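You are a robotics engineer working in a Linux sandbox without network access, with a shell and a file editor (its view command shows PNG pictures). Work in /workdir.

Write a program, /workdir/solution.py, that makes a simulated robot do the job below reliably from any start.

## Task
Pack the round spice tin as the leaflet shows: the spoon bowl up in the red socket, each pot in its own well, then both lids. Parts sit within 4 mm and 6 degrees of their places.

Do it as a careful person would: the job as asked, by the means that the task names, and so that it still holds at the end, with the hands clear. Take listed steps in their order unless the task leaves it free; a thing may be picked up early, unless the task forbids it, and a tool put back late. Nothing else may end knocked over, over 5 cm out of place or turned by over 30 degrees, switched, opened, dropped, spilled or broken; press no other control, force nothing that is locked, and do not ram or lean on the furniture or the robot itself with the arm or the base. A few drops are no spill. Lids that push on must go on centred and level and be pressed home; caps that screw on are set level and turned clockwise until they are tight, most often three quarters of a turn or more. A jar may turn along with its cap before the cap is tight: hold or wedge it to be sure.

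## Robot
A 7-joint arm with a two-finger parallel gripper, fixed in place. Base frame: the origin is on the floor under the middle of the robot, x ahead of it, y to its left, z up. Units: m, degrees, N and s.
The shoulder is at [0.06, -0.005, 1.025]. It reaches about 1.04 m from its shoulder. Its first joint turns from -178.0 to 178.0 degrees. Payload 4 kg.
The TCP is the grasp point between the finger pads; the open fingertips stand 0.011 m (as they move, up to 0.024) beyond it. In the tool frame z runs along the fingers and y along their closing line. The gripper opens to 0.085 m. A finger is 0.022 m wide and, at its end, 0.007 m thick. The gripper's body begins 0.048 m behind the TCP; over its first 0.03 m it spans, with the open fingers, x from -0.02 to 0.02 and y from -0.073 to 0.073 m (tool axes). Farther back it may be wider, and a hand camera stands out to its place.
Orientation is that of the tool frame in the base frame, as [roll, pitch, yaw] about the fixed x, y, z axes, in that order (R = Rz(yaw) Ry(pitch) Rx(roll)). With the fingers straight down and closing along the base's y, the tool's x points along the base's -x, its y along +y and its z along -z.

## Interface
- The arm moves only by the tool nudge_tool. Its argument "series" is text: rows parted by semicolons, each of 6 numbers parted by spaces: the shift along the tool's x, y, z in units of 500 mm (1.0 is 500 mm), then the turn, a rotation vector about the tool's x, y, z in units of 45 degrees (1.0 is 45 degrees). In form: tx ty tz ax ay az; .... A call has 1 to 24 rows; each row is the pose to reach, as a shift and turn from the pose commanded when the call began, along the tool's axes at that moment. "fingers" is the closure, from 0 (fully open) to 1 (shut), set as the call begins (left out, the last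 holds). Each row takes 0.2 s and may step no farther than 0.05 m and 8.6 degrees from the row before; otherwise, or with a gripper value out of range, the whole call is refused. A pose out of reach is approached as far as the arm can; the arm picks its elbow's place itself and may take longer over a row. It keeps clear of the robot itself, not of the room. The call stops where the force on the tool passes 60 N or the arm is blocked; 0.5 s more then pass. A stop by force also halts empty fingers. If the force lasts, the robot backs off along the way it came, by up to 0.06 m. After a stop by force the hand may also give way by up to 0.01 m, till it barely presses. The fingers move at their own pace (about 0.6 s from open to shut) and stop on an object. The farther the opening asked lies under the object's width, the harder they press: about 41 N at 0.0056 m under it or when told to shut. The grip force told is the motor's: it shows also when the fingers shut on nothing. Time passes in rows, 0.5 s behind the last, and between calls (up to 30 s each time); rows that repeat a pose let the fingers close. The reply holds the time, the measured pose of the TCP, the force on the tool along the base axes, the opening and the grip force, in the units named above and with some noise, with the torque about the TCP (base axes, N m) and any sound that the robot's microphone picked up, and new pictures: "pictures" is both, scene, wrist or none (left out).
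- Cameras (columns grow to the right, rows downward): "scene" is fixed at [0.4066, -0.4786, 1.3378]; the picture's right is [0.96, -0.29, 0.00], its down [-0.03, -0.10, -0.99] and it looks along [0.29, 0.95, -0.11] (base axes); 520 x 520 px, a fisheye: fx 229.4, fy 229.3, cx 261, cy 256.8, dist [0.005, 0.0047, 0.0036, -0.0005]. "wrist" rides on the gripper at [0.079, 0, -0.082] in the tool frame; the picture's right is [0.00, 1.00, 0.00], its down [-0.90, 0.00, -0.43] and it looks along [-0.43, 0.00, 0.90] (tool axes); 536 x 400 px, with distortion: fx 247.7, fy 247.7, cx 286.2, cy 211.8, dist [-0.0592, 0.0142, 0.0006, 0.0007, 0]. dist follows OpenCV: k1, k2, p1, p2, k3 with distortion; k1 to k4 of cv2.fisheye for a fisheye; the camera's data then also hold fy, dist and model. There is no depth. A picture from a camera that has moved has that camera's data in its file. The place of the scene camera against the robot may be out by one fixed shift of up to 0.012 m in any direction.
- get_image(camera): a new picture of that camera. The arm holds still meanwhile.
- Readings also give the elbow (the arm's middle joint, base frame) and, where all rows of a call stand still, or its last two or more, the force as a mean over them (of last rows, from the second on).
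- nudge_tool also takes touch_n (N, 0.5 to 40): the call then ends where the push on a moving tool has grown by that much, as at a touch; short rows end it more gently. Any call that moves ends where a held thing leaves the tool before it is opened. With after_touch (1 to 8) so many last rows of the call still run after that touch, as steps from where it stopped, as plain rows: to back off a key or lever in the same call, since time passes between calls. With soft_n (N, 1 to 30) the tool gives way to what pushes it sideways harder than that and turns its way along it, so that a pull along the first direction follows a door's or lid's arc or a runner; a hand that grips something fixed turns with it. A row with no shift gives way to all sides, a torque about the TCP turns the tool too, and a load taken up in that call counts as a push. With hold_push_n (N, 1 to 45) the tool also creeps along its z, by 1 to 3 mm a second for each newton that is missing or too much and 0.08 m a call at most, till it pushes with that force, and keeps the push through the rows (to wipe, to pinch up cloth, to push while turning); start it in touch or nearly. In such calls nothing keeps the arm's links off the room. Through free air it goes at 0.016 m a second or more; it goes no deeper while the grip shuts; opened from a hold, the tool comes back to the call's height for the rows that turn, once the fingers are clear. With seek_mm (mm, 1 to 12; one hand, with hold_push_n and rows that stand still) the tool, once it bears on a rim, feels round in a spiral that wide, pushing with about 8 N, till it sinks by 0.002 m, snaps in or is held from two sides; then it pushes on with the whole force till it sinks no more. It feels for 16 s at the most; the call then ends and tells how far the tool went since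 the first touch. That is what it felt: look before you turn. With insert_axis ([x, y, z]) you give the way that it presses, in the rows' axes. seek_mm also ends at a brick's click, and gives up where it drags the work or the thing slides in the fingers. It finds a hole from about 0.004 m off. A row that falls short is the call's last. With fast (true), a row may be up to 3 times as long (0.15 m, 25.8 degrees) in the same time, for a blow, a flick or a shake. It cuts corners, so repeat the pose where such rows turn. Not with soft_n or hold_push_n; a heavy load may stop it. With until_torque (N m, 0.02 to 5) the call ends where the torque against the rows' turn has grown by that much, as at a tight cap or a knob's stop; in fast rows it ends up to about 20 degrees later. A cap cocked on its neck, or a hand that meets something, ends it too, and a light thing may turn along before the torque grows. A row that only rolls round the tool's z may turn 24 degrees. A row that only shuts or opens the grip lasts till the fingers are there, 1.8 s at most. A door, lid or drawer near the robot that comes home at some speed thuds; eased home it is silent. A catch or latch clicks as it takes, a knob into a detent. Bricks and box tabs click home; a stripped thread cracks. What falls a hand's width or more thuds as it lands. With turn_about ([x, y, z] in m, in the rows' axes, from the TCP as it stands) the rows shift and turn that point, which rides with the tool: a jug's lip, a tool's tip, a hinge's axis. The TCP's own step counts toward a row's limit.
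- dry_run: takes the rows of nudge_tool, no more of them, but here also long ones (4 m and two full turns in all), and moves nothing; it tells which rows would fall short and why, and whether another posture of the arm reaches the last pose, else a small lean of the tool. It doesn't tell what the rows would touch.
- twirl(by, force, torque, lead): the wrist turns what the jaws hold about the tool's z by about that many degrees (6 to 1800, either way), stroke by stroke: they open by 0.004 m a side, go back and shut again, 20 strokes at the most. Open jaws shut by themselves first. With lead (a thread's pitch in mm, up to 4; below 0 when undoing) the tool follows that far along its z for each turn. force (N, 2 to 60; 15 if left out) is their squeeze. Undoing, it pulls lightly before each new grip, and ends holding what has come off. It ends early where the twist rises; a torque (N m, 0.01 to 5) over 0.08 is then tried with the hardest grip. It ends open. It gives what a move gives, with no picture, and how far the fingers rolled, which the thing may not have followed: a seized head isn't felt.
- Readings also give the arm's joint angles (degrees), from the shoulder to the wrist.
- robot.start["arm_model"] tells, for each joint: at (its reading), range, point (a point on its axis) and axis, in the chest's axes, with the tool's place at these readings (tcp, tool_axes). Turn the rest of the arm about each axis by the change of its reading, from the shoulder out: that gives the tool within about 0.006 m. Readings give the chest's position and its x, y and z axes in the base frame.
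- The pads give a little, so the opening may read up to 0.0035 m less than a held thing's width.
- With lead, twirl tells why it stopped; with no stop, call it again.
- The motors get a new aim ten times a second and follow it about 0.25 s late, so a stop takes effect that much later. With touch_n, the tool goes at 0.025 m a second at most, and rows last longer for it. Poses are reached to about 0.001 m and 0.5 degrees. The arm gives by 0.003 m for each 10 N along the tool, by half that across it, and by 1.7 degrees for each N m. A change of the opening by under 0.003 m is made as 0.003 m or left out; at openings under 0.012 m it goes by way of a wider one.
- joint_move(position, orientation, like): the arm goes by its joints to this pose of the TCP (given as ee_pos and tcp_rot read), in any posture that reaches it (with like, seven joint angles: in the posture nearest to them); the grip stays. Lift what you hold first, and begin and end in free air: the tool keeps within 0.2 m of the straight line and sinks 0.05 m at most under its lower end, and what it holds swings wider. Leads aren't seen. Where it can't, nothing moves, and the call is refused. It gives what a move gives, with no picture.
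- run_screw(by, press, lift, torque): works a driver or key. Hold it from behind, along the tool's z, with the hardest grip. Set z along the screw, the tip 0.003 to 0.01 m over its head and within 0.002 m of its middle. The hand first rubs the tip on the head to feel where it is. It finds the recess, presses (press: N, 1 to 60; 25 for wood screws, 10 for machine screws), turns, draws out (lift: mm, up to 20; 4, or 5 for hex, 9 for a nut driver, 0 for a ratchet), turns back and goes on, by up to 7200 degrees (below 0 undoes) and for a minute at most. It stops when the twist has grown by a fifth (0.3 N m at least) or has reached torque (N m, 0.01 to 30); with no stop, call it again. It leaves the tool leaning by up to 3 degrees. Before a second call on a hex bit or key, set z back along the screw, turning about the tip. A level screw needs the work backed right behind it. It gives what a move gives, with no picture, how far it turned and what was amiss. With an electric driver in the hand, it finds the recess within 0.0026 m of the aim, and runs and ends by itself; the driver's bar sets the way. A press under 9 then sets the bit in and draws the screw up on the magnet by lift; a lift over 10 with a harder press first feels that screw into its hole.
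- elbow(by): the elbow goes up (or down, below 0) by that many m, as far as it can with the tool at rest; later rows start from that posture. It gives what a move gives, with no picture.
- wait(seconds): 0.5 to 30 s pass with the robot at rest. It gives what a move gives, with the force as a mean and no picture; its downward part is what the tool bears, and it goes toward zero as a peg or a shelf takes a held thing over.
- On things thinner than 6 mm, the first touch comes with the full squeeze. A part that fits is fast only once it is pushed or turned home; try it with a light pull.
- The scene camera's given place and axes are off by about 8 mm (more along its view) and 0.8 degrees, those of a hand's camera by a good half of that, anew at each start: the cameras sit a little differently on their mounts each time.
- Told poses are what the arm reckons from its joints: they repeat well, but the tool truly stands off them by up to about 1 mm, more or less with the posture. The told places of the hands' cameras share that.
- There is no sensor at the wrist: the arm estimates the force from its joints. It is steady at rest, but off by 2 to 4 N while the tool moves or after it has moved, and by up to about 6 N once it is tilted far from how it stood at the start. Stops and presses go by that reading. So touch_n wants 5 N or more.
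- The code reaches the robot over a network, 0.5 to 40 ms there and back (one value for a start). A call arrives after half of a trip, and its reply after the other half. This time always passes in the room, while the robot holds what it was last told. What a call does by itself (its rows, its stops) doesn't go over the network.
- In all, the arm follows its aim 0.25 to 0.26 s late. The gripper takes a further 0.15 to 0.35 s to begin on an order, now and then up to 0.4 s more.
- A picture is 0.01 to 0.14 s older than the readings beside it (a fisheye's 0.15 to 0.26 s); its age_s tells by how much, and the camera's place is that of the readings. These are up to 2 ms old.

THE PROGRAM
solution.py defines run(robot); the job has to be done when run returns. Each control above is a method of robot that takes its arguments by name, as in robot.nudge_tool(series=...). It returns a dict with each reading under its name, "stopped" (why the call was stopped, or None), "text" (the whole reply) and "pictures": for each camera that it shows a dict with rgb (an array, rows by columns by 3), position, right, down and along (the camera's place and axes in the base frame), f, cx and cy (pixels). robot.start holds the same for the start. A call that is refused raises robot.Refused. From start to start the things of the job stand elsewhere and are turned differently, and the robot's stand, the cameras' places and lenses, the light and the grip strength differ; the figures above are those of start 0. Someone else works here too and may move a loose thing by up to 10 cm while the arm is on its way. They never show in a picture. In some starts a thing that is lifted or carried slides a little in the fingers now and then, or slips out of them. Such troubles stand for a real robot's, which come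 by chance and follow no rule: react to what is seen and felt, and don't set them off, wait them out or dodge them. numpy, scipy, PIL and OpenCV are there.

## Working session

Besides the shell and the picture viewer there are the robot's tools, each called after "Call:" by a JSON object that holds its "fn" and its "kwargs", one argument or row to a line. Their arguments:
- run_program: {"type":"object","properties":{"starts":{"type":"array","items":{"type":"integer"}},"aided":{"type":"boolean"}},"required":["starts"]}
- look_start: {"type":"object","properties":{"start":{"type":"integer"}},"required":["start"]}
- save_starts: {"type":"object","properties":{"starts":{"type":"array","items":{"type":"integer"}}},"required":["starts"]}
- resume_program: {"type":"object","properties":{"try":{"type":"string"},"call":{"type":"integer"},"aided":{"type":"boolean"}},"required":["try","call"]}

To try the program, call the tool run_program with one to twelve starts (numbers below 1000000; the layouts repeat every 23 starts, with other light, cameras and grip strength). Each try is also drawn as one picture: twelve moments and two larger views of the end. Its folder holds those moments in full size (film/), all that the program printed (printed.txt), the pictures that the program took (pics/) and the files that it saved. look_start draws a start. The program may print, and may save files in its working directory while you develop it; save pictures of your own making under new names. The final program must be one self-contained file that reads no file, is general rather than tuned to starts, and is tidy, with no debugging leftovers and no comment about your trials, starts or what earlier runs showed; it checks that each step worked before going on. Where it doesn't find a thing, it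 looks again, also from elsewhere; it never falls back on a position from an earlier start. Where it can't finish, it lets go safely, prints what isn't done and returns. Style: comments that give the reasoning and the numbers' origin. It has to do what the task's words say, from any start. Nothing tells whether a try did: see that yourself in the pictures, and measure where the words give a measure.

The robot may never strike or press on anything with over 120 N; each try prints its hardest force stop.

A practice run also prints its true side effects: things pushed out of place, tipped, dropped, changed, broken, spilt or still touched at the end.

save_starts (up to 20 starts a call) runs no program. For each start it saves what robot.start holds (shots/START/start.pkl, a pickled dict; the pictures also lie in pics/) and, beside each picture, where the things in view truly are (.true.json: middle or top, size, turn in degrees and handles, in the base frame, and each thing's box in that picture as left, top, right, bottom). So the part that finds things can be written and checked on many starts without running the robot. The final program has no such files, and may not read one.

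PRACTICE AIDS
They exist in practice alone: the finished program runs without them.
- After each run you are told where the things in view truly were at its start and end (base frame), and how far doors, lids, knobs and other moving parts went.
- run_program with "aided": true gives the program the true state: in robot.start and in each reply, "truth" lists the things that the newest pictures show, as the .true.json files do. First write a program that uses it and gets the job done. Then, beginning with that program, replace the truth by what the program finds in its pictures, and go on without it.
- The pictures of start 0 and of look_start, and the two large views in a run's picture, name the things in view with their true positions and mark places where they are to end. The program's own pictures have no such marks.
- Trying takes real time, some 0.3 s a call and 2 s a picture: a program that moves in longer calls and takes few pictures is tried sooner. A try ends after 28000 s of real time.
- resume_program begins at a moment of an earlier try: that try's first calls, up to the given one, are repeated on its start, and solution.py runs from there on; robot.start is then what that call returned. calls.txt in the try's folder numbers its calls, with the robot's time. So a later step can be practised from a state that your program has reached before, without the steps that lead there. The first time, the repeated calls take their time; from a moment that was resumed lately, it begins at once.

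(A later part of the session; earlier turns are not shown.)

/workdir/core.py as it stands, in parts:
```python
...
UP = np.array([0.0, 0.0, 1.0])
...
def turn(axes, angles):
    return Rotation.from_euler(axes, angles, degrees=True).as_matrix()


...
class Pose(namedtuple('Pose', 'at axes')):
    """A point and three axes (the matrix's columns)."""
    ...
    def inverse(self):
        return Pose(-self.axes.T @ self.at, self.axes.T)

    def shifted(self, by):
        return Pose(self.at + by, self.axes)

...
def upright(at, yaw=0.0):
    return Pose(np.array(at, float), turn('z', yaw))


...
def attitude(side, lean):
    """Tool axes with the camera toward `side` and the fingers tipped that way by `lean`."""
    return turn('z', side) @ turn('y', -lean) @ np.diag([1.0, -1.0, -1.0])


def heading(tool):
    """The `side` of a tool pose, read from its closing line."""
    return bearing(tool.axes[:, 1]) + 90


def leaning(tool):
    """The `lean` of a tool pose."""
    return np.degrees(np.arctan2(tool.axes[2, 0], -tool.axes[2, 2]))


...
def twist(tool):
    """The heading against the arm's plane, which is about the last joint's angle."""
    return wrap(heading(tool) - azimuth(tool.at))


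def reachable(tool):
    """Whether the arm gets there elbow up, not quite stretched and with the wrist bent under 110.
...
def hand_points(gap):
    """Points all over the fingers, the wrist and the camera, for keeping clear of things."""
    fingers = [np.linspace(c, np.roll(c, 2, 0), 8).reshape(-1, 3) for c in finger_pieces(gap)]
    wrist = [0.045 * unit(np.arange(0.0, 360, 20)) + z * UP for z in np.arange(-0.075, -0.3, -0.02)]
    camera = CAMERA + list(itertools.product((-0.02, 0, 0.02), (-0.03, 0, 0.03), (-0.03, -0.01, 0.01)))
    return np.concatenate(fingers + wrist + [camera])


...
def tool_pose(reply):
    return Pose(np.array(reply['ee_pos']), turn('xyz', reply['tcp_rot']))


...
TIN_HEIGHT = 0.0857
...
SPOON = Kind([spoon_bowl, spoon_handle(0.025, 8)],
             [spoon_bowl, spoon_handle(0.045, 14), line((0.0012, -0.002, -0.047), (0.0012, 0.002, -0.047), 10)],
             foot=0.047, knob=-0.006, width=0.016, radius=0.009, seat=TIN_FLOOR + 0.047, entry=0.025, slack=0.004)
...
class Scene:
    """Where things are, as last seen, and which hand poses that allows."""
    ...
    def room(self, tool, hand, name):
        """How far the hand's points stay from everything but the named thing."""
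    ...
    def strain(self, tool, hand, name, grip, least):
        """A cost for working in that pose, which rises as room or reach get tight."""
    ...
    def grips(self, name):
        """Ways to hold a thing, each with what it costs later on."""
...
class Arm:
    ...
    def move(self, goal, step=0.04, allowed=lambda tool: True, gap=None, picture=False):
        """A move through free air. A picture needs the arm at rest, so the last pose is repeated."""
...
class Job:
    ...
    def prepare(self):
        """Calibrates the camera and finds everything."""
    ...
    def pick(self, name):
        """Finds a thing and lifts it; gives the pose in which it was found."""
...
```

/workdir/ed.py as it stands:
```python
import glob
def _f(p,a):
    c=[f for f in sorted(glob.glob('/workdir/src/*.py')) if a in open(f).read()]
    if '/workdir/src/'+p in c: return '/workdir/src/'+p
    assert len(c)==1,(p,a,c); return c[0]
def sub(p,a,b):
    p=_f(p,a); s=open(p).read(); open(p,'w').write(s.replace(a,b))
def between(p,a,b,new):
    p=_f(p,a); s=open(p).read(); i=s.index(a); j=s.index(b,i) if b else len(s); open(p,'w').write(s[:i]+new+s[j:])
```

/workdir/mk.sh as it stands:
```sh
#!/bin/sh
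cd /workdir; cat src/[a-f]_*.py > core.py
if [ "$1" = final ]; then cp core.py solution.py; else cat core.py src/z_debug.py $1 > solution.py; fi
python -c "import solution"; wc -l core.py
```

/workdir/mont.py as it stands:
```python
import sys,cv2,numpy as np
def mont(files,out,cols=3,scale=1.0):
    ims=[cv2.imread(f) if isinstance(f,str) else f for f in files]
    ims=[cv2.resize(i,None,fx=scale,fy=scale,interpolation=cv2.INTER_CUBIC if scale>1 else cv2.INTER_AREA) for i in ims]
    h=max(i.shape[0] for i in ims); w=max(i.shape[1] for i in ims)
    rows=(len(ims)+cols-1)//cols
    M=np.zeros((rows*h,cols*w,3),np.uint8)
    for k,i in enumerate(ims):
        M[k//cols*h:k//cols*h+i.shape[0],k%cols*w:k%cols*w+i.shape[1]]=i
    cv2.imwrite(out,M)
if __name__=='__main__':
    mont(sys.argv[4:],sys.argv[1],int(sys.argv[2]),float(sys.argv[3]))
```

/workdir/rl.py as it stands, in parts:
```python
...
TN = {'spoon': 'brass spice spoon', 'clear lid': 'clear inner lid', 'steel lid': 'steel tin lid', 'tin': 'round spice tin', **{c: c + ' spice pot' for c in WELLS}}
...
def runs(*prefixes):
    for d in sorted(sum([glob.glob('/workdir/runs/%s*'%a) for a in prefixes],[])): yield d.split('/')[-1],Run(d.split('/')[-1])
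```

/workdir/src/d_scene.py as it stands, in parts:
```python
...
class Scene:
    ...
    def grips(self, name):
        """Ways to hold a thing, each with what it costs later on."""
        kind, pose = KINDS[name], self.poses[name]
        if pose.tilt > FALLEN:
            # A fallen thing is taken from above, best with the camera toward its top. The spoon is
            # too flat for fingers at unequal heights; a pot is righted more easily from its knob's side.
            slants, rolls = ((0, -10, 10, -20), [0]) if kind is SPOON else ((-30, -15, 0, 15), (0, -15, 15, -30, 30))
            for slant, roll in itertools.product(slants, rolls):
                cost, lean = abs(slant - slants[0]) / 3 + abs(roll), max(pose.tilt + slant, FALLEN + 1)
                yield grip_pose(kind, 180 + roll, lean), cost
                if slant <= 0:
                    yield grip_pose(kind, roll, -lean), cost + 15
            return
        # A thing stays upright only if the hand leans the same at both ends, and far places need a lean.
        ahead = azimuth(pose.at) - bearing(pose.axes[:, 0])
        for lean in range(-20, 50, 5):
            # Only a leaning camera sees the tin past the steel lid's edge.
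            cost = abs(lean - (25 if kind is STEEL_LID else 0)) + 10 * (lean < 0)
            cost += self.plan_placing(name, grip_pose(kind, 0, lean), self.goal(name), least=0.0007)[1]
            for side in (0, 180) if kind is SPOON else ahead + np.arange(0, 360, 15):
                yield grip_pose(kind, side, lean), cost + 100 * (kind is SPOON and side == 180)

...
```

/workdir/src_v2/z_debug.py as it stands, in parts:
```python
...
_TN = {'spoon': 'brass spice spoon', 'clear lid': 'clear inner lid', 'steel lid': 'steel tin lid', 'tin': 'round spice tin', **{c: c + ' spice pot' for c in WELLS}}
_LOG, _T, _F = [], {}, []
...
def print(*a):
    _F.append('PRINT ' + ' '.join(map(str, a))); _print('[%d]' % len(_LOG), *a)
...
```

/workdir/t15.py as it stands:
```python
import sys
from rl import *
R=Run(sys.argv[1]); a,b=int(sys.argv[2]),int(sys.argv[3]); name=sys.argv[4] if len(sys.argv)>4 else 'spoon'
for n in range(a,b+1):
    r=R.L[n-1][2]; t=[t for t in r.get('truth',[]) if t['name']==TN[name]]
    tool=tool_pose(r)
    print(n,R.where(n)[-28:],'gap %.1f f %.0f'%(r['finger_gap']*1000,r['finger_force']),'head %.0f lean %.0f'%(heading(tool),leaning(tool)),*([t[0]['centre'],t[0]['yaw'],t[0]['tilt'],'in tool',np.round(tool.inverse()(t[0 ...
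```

Call:
{"fn": "run_program", "kwargs": {
  "starts": [2,9,13,17],
  "aided": true
}}

```text
start 2: the program ran to its end; ended at 103 s after 35 calls; force stops 0; side effects: none; picture: runs/018_start2/film.png
truly, at the start (base frame, m): round spice tin middle [0.53, 0.195, 0.832], turned 86.0 degrees; white spice pot middle [0.642, 0.329, 0.816], turned -90.0 degrees; yellow spice pot middle [0.518, 0.022, 0.816], turned -90.0 degrees; red spice pot middle [0.498, 0.406, 0.816], turned -90.0 degrees; green spice pot middle [0.494, 0.329, 0.816], turned -90.0 degrees; brown spice pot middle [0.638, 0.406, 0.816], turned -90.0 degrees; black spice pot middle [0.568, 0.324, 0.816], turned -90.0 degrees; orange spice pot middle [0.568, 0.401, 0.816], turned -90.0 degrees; brass spice spoon middle [0.618, 0.021, 0.822], turned -90.0 degrees; clear inner lid middle [0.568, 0.554, 0.798], turned -90.0 degrees; steel tin lid middle [0.525, -0.15, 0.807], turned -157.0 degrees; long blue board middle [0.568, 0.194, 0.784], turned -90.0 degrees
truly, at the end (base frame, m): round spice tin middle [0.53, 0.195, 0.832], turned 86.0 degrees; white spice pot middle [0.642, 0.329, 0.816], turned -90.0 degrees; yellow spice pot middle [0.518, 0.022, 0.816], turned -90.0 degrees; red spice pot middle [0.498, 0.406, 0.816], turned -90.0 degrees; green spice pot middle [0.494, 0.329, 0.816], turned -90.0 degrees; brown spice pot middle [0.638, 0.406, 0.816], turned -90.0 degrees; black spice pot middle [0.568, 0.324, 0.816], turned -90.0 degrees; orange spice pot middle [0.568, 0.401, 0.816], turned -90.0 degrees; clear inner lid middle [0.568, 0.554, 0.798], turned -90.0 degrees; steel tin lid middle [0.525, -0.15, 0.807], turned -157.0 degrees; spoon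 rest middle [0.618, 0.022, 0.8], turned -90.0 degrees; long blue board middle [0.568, 0.194, 0.784], turned -90.0 degrees; foil sachet middle [0.809, 0.11, 0.784], turned -99.0 degrees; tear strip middle [0.849, 0.103, 0.784], turned -99.0 degrees; teaspoon middle [0.795, -0.01, 0.787], turned -8.0 degrees; spice leaflet middle [0.78, 0.39, 0.913], turned -90.0 degrees
[30] RES 0  attempts 1 x 0.2 y -0.5 tilt 1 yaw 1 tin [0.53, 0.195]
[35] Traceback (most recent call last):
  File "solution.py", line 1371, in run
    try: _run(_Rob(robot))
         ~~~~^^^^^^^^^^^^^
  File "solution.py", line 1406, in _run
    job.travel(t); job.arm.move(t, allowed=reachable); job.arm.fingers(0.03); job.arm.fingers(0); job.recover()
    ~~~~~~~~~~^^^
  File "solution.py", line 968, in travel
    self.arm.move(self.aloft(tool), allowed=self.allowed, **options)
    ~~~~~~~~~~~~~^^^^^^^^^^^^^^^^^^^^^^^^^^^^^^^^^^^^^^^^^^^^^^^^^^^
  File "solution.py", line 893, in move
    raise Trouble('the arm was stopped: %s' % self.reply['stopped'])
<run_path>.Trouble: the arm was stopped: stopped in row 11: the held thing left the tool; the commanded pose is now the measured one

start 9: the program ran to its end; ended at 222 s after 67 calls; force stops 0; side effects: none; picture: runs/018_start9/film.png
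truly, at the start (base frame, m): round spice tin middle [0.568, 0.174, 0.832], turned -90.0 degrees; white spice pot middle [0.642, 0.329, 0.816], turned -90.0 degrees; yellow spice pot middle [0.518, 0.022, 0.816], turned -90.0 degrees; red spice pot middle [0.474, 0.432, 0.816], turned -170.0 degrees; green spice pot middle [0.471, 0.324, 0.816], turned -81.0 degrees; brown spice pot middle [0.638, 0.406, 0.816], turned -90.0 degrees; black spice pot middle [0.724, 0.069, 0.807], turned -159.0 degrees; orange spice pot middle [0.568, 0.401, 0.816], turned -90.0 degrees; clear inner lid middle [0.568, 0.554, 0.798], turned -90.0 degrees; steel tin lid middle [0.552, -0.219, 0.807], turned -92.0 degrees; long blue board middle [0.568, 0.194, 0.784], turned -90.0 degrees; spoon rest middle [0.618, 0.022, 0.8], turned -90.0 degrees
truly, at the end (base frame, m): round spice tin middle [0.568, 0.174, 0.832], turned -90.0 degrees; yellow spice pot middle [0.518, 0.022, 0.816], turned -90.0 degrees; red spice pot middle [0.474, 0.432, 0.816], turned -170.0 degrees; green spice pot middle [0.471, 0.324, 0.816], turned -81.0 degrees; black spice pot middle [0.724, 0.069, 0.807], turned -159.0 degrees; brass spice spoon middle [0.583, 0.022, 0.805], turned -92.0 degrees; clear inner lid middle [0.568, 0.554, 0.798], turned -90.0 degrees; steel tin lid middle [0.552, -0.219, 0.807], turned -92.0 degrees; spoon rest middle [0.618, 0.022, 0.8], turned -90.0 degrees; long blue board middle [0.568, 0.194, 0.784], turned -90.0 degrees; foil sachet middle [0.809, 0.11, 0.784], turned -99.0 degrees; teaspoon middle [0.795, -0.01, 0.787], turned -8.0 degrees; sponge middle [0.78, -0.16, 0.796]; tear strip middle [0.849, 0.103, 0.784], turned -99.0 degrees; sugar bowl lid middle [0.955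, 0.045, 0.856], turned -70.0 degrees; spice leaflet middle [0.78, 0.39, 0.913], turned -90.0 degrees
[29] RES 0  attempts 1 x 1.6 y 1.2 tilt 0 yaw 0 tin [0.568, 0.174]
[39] fell [0.583, 0.022, 0.805] 119
[49] spoon there is no room or reach for the hand
[55] spoon there is no room or reach for the hand
[61] spoon there is no room or reach for the hand
[67] spoon there is no room or reach for the hand
[67] RES 1  attempts 0 x -93.0 y 153.1 tilt 119 yaw -2 tin [0.568, 0.174]

start 13: the program ran to its end; ended at 296 s after 99 calls; force stops 0; side effects: none; picture: runs/018_start13/film.png
truly, at the start (base frame, m): round spice tin middle [0.568, 0.224, 0.832], turned -90.0 degrees; white spice pot middle [0.642, 0.379, 0.816], turned -90.0 degrees; yellow spice pot middle [0.673, 0.087, 0.816], turned 7.0 degrees; red spice pot middle [0.471, 0.454, 0.816], turned 60.0 degrees; green spice pot middle [0.47, 0.365, 0.816], turned -176.0 degrees; brown spice pot middle [0.638, 0.456, 0.816], turned -90.0 degrees; black spice pot middle [0.568, 0.374, 0.816], turned -90.0 degrees; orange spice pot middle [0.568, 0.451, 0.816], turned -90.0 degrees; brass spice spoon middle [0.618, 0.071, 0.822], turned -90.0 degrees; clear inner lid middle [0.568, 0.604, 0.798], turned -90.0 degrees; steel tin lid middle [0.529, -0.095, 0.807], turned 129.0 degrees
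truly, at the end (base frame, m): round spice tin middle [0.568, 0.224, 0.832], turned -90.0 degrees; white spice pot middle [0.642, 0.379, 0.816], turned -90.0 degrees; yellow spice pot middle [0.673, 0.087, 0.816], turned 7.0 degrees; red spice pot middle [0.471, 0.454, 0.816], turned 60.0 degrees; green spice pot middle [0.47, 0.365, 0.816], turned -176.0 degrees; brown spice pot middle [0.638, 0.456, 0.816], turned -90.0 degrees; black spice pot middle [0.568, 0.374, 0.816], turned -90.0 degrees; orange spice pot middle [0.568, 0.451, 0.816], turned -90.0 degrees; brass spice spoon middle [0.584, 0.073, 0.806], turned -92.0 degrees; clear inner lid middle [0.568, 0.604, 0.798], turned -90.0 degrees; steel tin lid middle [0.529, -0.095, 0.807], turned 129.0 degrees; spoon rest middle [0.618, 0.072, 0.8], turned -90.0 degrees; long blue board middle [0.568, 0.244, 0.784], turned -90.0 degrees; foil sachet middle [0.809, 0.16, 0.784], turned -99.0 degrees; teaspoon middle [0.795, 0.04, 0.787], turned -8.0 degrees; sponge middle [0.78, -0.11, 0.796]
[29] RES 0  attempts 1 x 0.9 y -1.1 tilt 0 yaw 0 tin [0.568, 0.224]
[39] fell [0.613, 0.07, 0.821] 16
[61] RES 1  attempts 1 x 0.9 y -1.2 tilt 0 yaw -2 tin [0.568, 0.224]
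[71] fell [0.584, 0.073, 0.806] 120
[81] spoon there is no room or reach for the hand
[87] spoon there is no room or reach for the hand
[93] spoon there is no room or reach for the hand
[99] spoon there is no room or reach for the hand
[99] RES 2  attempts 0 x -94.4 y 149.7 tilt 120 yaw -2 tin [0.568, 0.224]

start 17: the program ran to its end; ended at 220 s after 67 calls; force stops 0; side effects: none; picture: runs/018_start17/film.png
truly, at the start (base frame, m): round spice tin middle [0.618, 0.024, 0.832], turned -90.0 degrees; white spice pot middle [0.692, 0.179, 0.816], turned -90.0 degrees; yellow spice pot middle [0.521, -0.133, 0.816], turned 140.0 degrees; red spice pot middle [0.548, 0.256, 0.816], turned -90.0 degrees; green spice pot middle [0.544, 0.179, 0.816], turned -90.0 degrees; brown spice pot middle [0.688, 0.256, 0.816], turned -90.0 degrees; black spice pot middle [0.618, 0.174, 0.816], turned -90.0 degrees; orange spice pot middle [0.618, 0.251, 0.816], turned -90.0 degrees; brass spice spoon middle [0.668, -0.129, 0.822], turned -90.0 degrees; clear inner lid middle [0.606, 0.432, 0.798], turned -177.0 degrees; steel tin lid middle [0.591, -0.299, 0.807], turned 178.0 degrees; long blue board middle [0.618, 0.044, 0.784], turned -90.0 degrees; spoon rest middle [0.668, -0.128, 0.8], turned -90.0 degrees
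truly, at the end (base frame, m): round spice tin middle [0.618, 0.024, 0.832], turned -90.0 degrees; white spice pot middle [0.692, 0.179, 0.816], turned -90.0 degrees; yellow spice pot middle [0.521, -0.133, 0.816], turned 140.0 degrees; red spice pot middle [0.548, 0.256, 0.816], turned -90.0 degrees; green spice pot middle [0.544, 0.179, 0.816], turned -90.0 degrees; brown spice pot middle [0.688, 0.256, 0.816], turned -90.0 degrees; black spice pot middle [0.618, 0.174, 0.816], turned -90.0 degrees; orange spice pot middle [0.618, 0.251, 0.816], turned -90.0 degrees; brass spice spoon middle [0.634, -0.124, 0.806], turned -91.0 degrees; clear inner lid middle [0.606, 0.432, 0.798], turned -177.0 degrees; steel tin lid middle [0.591, -0.299, 0.807], turned 178.0 degrees; spoon rest middle [0.668, -0.128, 0.8], turned -90.0 degrees; long blue board middle [0.618, 0.044, 0.784], turned -90.0 degrees; foil sachet middle [0.859, -0.04, 0.784], turned -99.0 degrees; teaspoon middle [0.845, -0.16, 0.787], turned -8.0 degrees; tear strip middle [0.899, -0.047, 0.784], turned -99.0 degrees
truly, parts that move: kettle switch turns from 0 (shut) to 14 (open) degrees: -0 at the start, -0 to -0 on the way, -0 at the end; dial turns from 0 (shut) to 355 (open) degrees: 0 at the start, 0 to 0 on the way, 0 at the end
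[29] RES 0  attempts 1 x 0.7 y -0.7 tilt 0 yaw -0 tin [0.618, 0.024]
[39] fell [0.634, -0.124, 0.806] 120
[49] spoon there is no room or reach for the hand
[55] spoon there is no room or reach for the hand
[61] spoon there is no room or reach for the hand
[67] spoon there is no room or reach for the hand
[67] RES 1  attempts 0 x -93.8 y 147.8 tilt 120 yaw -1 tin [0.618, 0.024]
```

```bash
cd /workdir && python t15.py 018_start2 31 35; grep -E "find|confirm" runs/018_start13/full.txt | tail -8; cat > t23.py <<'EOF'
from rl import *
sc=Scene(); sc.tin=upright((0.568,0.224,0.789+TIN_HEIGHT),180); sc.leaflet=upright((0.698,0.434,0.78)); sc.rest=upright((0.618,0.072,0.811))
for side in (0,180):
    p=Pose(np.array([0.568,0.073,0.797]),turn('zyz',(180,120,side))); sc.poses['spoon']=p; print(p.tilt,p.axes[:,2],p.axes[:,0])
    for g,c in sc.grips('spoon'):
        t=p@g; print('  ',round(leaning(g)),round(leaning(t)),round(twist(t)),reachable(t),round(sc.room(t,hand_points(0.023),'spoon'),4),sc.strain(t,hand_points(0.023),'spoon',g,0.0005))
    break
p=Pose(np.array([0.568,0.073,0.797]),turn('zyz',(180,120,180))); sc.poses['spoon']=p; print(p.tilt,p.axes[:,2],p.axes[:,0])
for g,c in sc.grips('spoon'):
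    t=p@g; print('  ',round(leaning(g)),round(leaning(t)),round(twist(t)),reachable(t),round(sc.room(t,hand_points(0.023),'spoon'),4),sc.strain(t,hand_points(0.023),'spoon',g,0.0005))
EOF
python t23.py
```

```text
31 move gap 23.2 f 0 head 177 lean -10 [0.608, 0.19, 0.822] 87.0 1 in tool [  9.6  -0.3 100.5]
32 feel gap 23.2 f 0 head 177 lean -10 [0.608, 0.19, 0.822] 87.0 1 in tool [-1.9 -1.  34.9]
33 fingers gap 15.5 f 30 head 177 lean -10 [0.608, 0.19, 0.822] 87.0 1 in tool [-1.8 -0.8 35. ]
34 lift>move gap 15.5 f 30 head 177 lean -10 [0.608, 0.191, 0.926] 87.0 1 in tool [-1.7 -0.4 34.7]
35 move gap 0.0 f 22 head 96 lean -6 [0.622, 0.148, 0.791] 153.0 90 in tool [ 45.   14.3 166. ]
   find_fallen spoon [-1.7 -1.1  0.1] tilt 122/120
   find spoon True [-1.7 -1.1  0.1] tilt 122/120
   find_fallen spoon [-1.5 -1.2  0. ] tilt 122/120
   find spoon True [-1.5 -1.2  0. ] tilt 122/120
   find_fallen spoon [-1.2 -1.3  0.1] tilt 121/120
   find spoon True [-1.2 -1.3  0.1] tilt 121/120
   find_fallen spoon [-1.7 -1.2  0. ] tilt 123/120
   find spoon True [-1.7 -1.2  0. ] tilt 123/120
119.99999999999999 [ 0.87  0.   -0.5 ] [0.5  0.   0.87]
   120 0 -9 True 0.0 inf
   -120 0 171 True 0.0 inf
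   110 -10 -9 True 0.0 inf
   -110 10 171 True 0.0 inf
   130 10 -9 True 0.0 inf
   100 -20 -9 True 0.0 inf
   -100 20 171 True 0.0 inf
119.99999999999999 [-0.87  0.   -0.5 ] [-0.5  -0.    0.87]
   120 0 171 True 0.0 inf
   -120 0 -9 True 0.0 inf
   110 -10 171 True 0.0 inf
   -110 10 -9 True 0.0 inf
   130 10 171 True 0.0 inf
   100 -20 171 True 0.0 inf
   -100 20 -9 True 0.0 inf
```

```bash
cd /workdir && cat > t24.py <<'EOF'
import sys
from rl import *
# per carry: the largest change of the held thing's place in the tool frame before the placing begins
for name,R in runs(*sys.argv[1:]):
    out=[]; cur=None
    for n,l in enumerate(R.L):
        r=l[2]
        if 'truth' not in r or 'ee_pos' not in r: continue
        tool=tool_pose(r); T=[t for t in r['truth'] if t['name'] in TN.values() and t['name']!=TN['tin']]
        if not T: continue
        if cur is None and r['finger_force']>5 and r['finger_gap']>0.002:
            t=min(T,key=lambda t:np.linalg.norm(t['centre']-tool.at)); cur=[t['name'],tool.inverse()(t['centre']),0,'']
        elif cur:
            t=[t for t in T if t['name']==cur[0]]
            if r['finger_gap']<0.002: out.append(cur[0][:3]+':LOST@'+l[3].split('>')[-2]); cur=None; continue
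            if r['finger_force']<5: out.append('%s:%.0f%s'%(cur[0][:3],cur[2]*1000,cur[3] if cur[2]>0.0022 else '')); cur=None; continue
            if t and 'feel' not in l[3] and 'press' not in l[3]:
                d=np.linalg.norm(tool.inverse()(t[0]['centre'])-cur[1])
                if d>cur[2]+0.001 or not cur[2]: cur[2]=d; cur[3]='@'+l[3].split('>')[-2]
    print(name,*out)
EOF
python t24.py 009 013 014 015 016 017 018
```

```text
Traceback (most recent call last):
  File "/workdir/t24.py", line 4, in <module>
    for name,R in runs(*sys.argv[1:]):
                  ~~~~^^^^^^^^^^^^^^^
  File "/workdir/rl.py", line 42, in runs
    for d in sorted(sum([glob.glob('/workdir/runs/%s*'%a) for a in prefixes],[])): yield d.split('/')[-1],Run(d.split('/')[-1])
                                                                                                          ~~~^^^^^^^^^^^^^^^^^^
  File "/workdir/rl.py", line 9, in __init__
    s.dir=sorted(glob.glob('/workdir/runs/%s'%name) or glob.glob('/workdir/runs/%s*'%name))[0]; s.start,s.L=pickle.load(open(s.dir+'/log.pkl','rb')); s.pics=[i+1 for i,l in enumerate(s.L) if l[2].get('pictures')]; s._m=None
                                                                                                ^^^^^^^^^^^
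ValueError: too many values to unpack (expected 2)
```

```bash
cd /workdir && python t24.py 013 014 015 016 017 018
```

```text
013_start0 bra:0 red:1 yel:1 whi:0 bro:1 gre:0 ora:1 bla:1 cle:1 ste:1
013_start2 bra:2 red:0 yel:1 whi:0 bro:1 gre:1 ora:1 bla:1 cle:1 ste:2
013_start7 bra:1 bra:1 red:0 yel:1 whi:0 bro:1 gre:0 ora:1 bla:1 cle:1 ste:1
014_start1 bra:0 red:1 yel:0 whi:1 bro:1 gre:1 ora:1 bla:1 cle:0 ste:1
014_start10 bra:1 red:1 yel:1 whi:1 bro:1 gre:1 ora:1 bla:1 cle:1 ste:1
014_start11 bra:0 red:1 yel:1 whi:1 bro:1 gre:1 ora:1 bla:1 cle:1 ste:1
014_start12 bra:1 red:1 yel:0 whi:1 bro:2 gre:1 ora:1 bla:1 cle:0 ste:0
014_start13 bra:1 red:1 yel:0 whi:1 bro:2 gre:1 ora:1 bla:1 cle:0 ste:1
014_start14 bra:1 red:1 yel:1 whi:0 bro:2 gre:1 ora:6@line_up bla:1 cle:1 ste:1
014_start15 bra:0 red:0 yel:1 whi:1 bro:1 gre:1 ora:1 bla:1 cle:0 ste:0
014_start16 bra:0 red:1 yel:1 whi:3@line_up bro:1 gre:1 ora:0 bla:1 cle:1 ste:6@lift
014_start3 bra:0 red:1 yel:1 whi:1 bro:0 gre:1 ora:1 bla:1 cle:1 ste:1
014_start4 bra:1 red:1 yel:LOST@lift yel:1 whi:1 bro:1 gre:1 ora:1 bla:1 cle:1 ste:1
014_start6 bra:1 red:1 yel:1 whi:3@line_up bro:0 gre:0 ora:1 bla:1 cle:1 ste:LOST@lift ste:1
014_start8 bra:1 red:1 yel:1 whi:1 bro:1 gre:0 ora:1 bla:1 cle:1 ste:1
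015_start1 bra:1 bra:1 bra:1 bra:1 bra:1 bra:0 bra:1 bra:1 bra:1
015_start10 bra:1 bra:0 bra:1 bra:0 bra:0 bra:1 bra:0 bra:1 bra:0
015_start13 bra:1 bra:1 bra:LOST@lift
015_start17 bra:4@line_up
015_start2 bra:0 bra:1 bra:1 bra:1 bra:0 bra:1
015_start9 bra:1 bra:1 bra:0 bra:1 bra:1 bra:1 bra:1 bra:1 bra:0
016_start13 bra:1 bra:0
016_start17 bra:1 bra:1 bra:1 bra:13@lift bra:0 bra:0 bra:0 bra:0
016_start2 bra:1 bra:0 bra:0 bra:0
016_start9 bra:1 bra:2 bra:1
017_start13 bra:1 bra:1
017_start17 bra:LOST@lift
017_start2 bra:0 bra:LOST@lift
017_start9 bra:1 bra:1
018_start13 bra:1 bra:1 bra:2 bra:1
018_start17 bra:0 bra:1Traceback (most recent call last):
  File "/workdir/t24.py", line 15, in <module>
    if r['finger_gap']<0.002: out.append(cur[0][:3]+':LOST@'+l[3].split('>')[-2]); cur=None; continue
                                                             ~~~~~~~~~~~~~~~^^^^
IndexError: list index out of range
```

```bash
cd /workdir && python - <<'EOF'
from ed import *
sub('d_scene.py',"""            # A fallen thing is taken from above, best with the camera toward its top. The spoon is
            # too flat for fingers at unequal heights; a pot is righted more easily from its knob's side.
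            slants, rolls = ((0, -10, 10, -20), [0]) if kind is SPOON else ((-30, -15, 0, 15), (0, -15, 15, -30, 30))
            for slant, roll in itertools.product(slants, rolls):
""","""            # A fallen thing is taken from above, best with the camera toward its top. A pot is
            # righted more easily from its knob's side.
            slants = (0, -10, 10, -20) if kind is SPOON else (-30, -15, 0, 15)
            for slant, roll in itertools.product(slants, (0, -7, 7, -14, 14, -28, 28)):
""")
sub('d_scene.py',"abs(slant - slants[0]) / 3 + abs(roll),","abs(slant - slants[0]) / 3 + 2 * abs(roll),")
EOF
cat > x_turn.py <<'EOF'
def _run(robot):
    job = Job(robot); job.prepare(); sc = job.scene
    job.pick('spoon'); t = job.arm.tool.shifted(0.02 * UP); out = []
    try:
        for k in range(24):
            job.arm.move(Pose(t.at + (0, 0.1 * (k % 2), 0), attitude(150 * (1 - k % 2), -10)), allowed=reachable, picture=k % 4 == 0)
            s = _T[_TN['spoon']]; tool = job.arm.tool
            out.append('%d/%.1f/%.0f' % ((s['yaw'] - heading(tool) + 180) % 180 - 90, 1000 * job.arm.gap, 1000 * tool.inverse()(s['centre'])[2]))
    finally: print(*out)
EOF
./mk.sh x_turn.py
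```

```text
1313 core.py
```

Call:
{"fn": "run_program", "kwargs": {
  "starts": [2,10],
  "aided": true
}}

```text
start 2: the program ran to its end; ended at 168 s after 43 calls; force stops 0; side effects: st spoon is still touched; picture: runs/019_start2/film.png
truly, at the start (base frame, m): round spice tin middle [0.53, 0.195, 0.832], turned 86.0 degrees; white spice pot middle [0.642, 0.329, 0.816], turned -90.0 degrees; yellow spice pot middle [0.518, 0.022, 0.816], turned -90.0 degrees; red spice pot middle [0.498, 0.406, 0.816], turned -90.0 degrees; green spice pot middle [0.494, 0.329, 0.816], turned -90.0 degrees; brown spice pot middle [0.638, 0.406, 0.816], turned -90.0 degrees; black spice pot middle [0.568, 0.324, 0.816], turned -90.0 degrees; orange spice pot middle [0.568, 0.401, 0.816], turned -90.0 degrees; brass spice spoon middle [0.618, 0.021, 0.822], turned -90.0 degrees; clear inner lid middle [0.568, 0.554, 0.798], turned -90.0 degrees; steel tin lid middle [0.525, -0.15, 0.807], turned -157.0 degrees; long blue board middle [0.568, 0.194, 0.784], turned -90.0 degrees
truly, at the end (base frame, m): round spice tin middle [0.53, 0.195, 0.832], turned 86.0 degrees; white spice pot middle [0.642, 0.329, 0.816], turned -90.0 degrees; yellow spice pot middle [0.518, 0.022, 0.816], turned -90.0 degrees; red spice pot middle [0.498, 0.406, 0.816], turned -90.0 degrees; green spice pot middle [0.494, 0.329, 0.816], turned -90.0 degrees; brown spice pot middle [0.638, 0.406, 0.816], turned -90.0 degrees; black spice pot middle [0.568, 0.324, 0.816], turned -90.0 degrees; orange spice pot middle [0.568, 0.401, 0.816], turned -90.0 degrees; brass spice spoon middle [0.62, 0.12, 0.946], turned -179.0 degrees; clear inner lid middle [0.568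, 0.554, 0.798], turned -90.0 degrees; steel tin lid middle [0.525, -0.15, 0.807], turned -157.0 degrees; spoon rest middle [0.618, 0.022, 0.8], turned -90.0 degrees; long blue board middle [0.568, 0.194, 0.784], turned -90.0 degrees; foil sachet middle [0.809, 0.11, 0.784], turned -99.0 degrees; teaspoon middle [0.795, -0.01, 0.787], turned -8.0 degrees; spice leaflet middle [0.78, 0.39, 0.913], turned -90.0 degrees
[43] 0/15.2/34 0/15.2/34 0/15.2/33 0/15.2/33 0/15.2/33 0/15.2/34 0/15.2/33 -89/5.3/35 -89/4.7/34 -89/4.7/34 -89/4.7/34 -89/4.7/34 -89/4.7/34 -89/4.7/34 -89/4.7/34 -89/4.7/34 -89/4.7/34 -89/4.7/34 -89/4.7/34 -89/4.7/34 -89/4.7/33 -89/4.7/34 -88/4.7/34 -89/4.7/34

start 10: the program ran to its end; ended at 169 s after 43 calls; force stops 0; side effects: st spoon is still touched; picture: runs/019_start10/film.png
truly, at the start (base frame, m): round spice tin middle [0.568, 0.024, 0.832], turned -90.0 degrees; white spice pot middle [0.642, 0.179, 0.816], turned -90.0 degrees; yellow spice pot middle [0.48, -0.146, 0.816], turned -106.0 degrees; red spice pot middle [0.498, 0.256, 0.816], turned -90.0 degrees; green spice pot middle [0.494, 0.179, 0.816], turned -90.0 degrees; brown spice pot middle [0.638, 0.256, 0.816], turned -90.0 degrees; black spice pot middle [0.568, 0.174, 0.816], turned -90.0 degrees; orange spice pot middle [0.568, 0.251, 0.816], turned -90.0 degrees; brass spice spoon middle [0.618, -0.129, 0.822], turned -90.0 degrees; clear inner lid middle [0.54, 0.446, 0.798], turned 104.0 degrees; steel tin lid middle [0.586, -0.326, 0.807], turned 7.0 degrees; long blue board middle [0.568, 0.044, 0.784], turned -90.0 degrees; spoon rest middle [0.618, -0.128, 0.8], turned -90.0 degrees; spice leaflet middle [0.78, 0.24, 0.913],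 turned -90.0 degrees
truly, at the end (base frame, m): round spice tin middle [0.568, 0.024, 0.832], turned -90.0 degrees; white spice pot middle [0.642, 0.179, 0.816], turned -90.0 degrees; yellow spice pot middle [0.48, -0.146, 0.816], turned -106.0 degrees; red spice pot middle [0.498, 0.256, 0.816], turned -90.0 degrees; green spice pot middle [0.494, 0.179, 0.816], turned -90.0 degrees; brown spice pot middle [0.638, 0.256, 0.816], turned -90.0 degrees; black spice pot middle [0.568, 0.174, 0.816], turned -90.0 degrees; orange spice pot middle [0.568, 0.251, 0.816], turned -90.0 degrees; brass spice spoon middle [0.619, -0.029, 0.947], turned -90.0 degrees; clear inner lid middle [0.54, 0.446, 0.798], turned 104.0 degrees; steel tin lid middle [0.586, -0.326, 0.807], turned 7.0 degrees; spoon rest middle [0.618, -0.128, 0.8], turned -90.0 degrees; long blue board middle [0.568, 0.044, 0.784], turned -90.0 degrees; teaspoon middle [0.795, -0.16, 0.787], turned -8.0 degrees; spice leaflet middle [0.78, 0.24, 0.913], turned -90.0 degrees; sponge middle [0.78, -0.31, 0.796]
truly, parts that move: kettle lid turns from 0 (shut) to 82 (open) degrees: -0 at the start, -0 to -0 on the way, -0 at the end; dial turns from 0 (shut) to 355 (open) degrees: 0 at the start, 0 to 0 on the way, 0 at the end
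[43] 0/15.7/32 0/15.7/33 0/15.7/33 0/15.7/32 0/15.7/33 0/15.7/32 0/15.7/32 0/15.7/32 0/15.7/32 0/15.7/32 0/15.7/33 0/15.7/33 0/15.7/32 0/15.7/32 0/15.7/32 0/15.7/33 0/15.7/33 0/15.7/32 0/15.7/32 0/15.7/33 0/15.7/32 0/15.7/33 0/15.7/32 0/15.7/32
```

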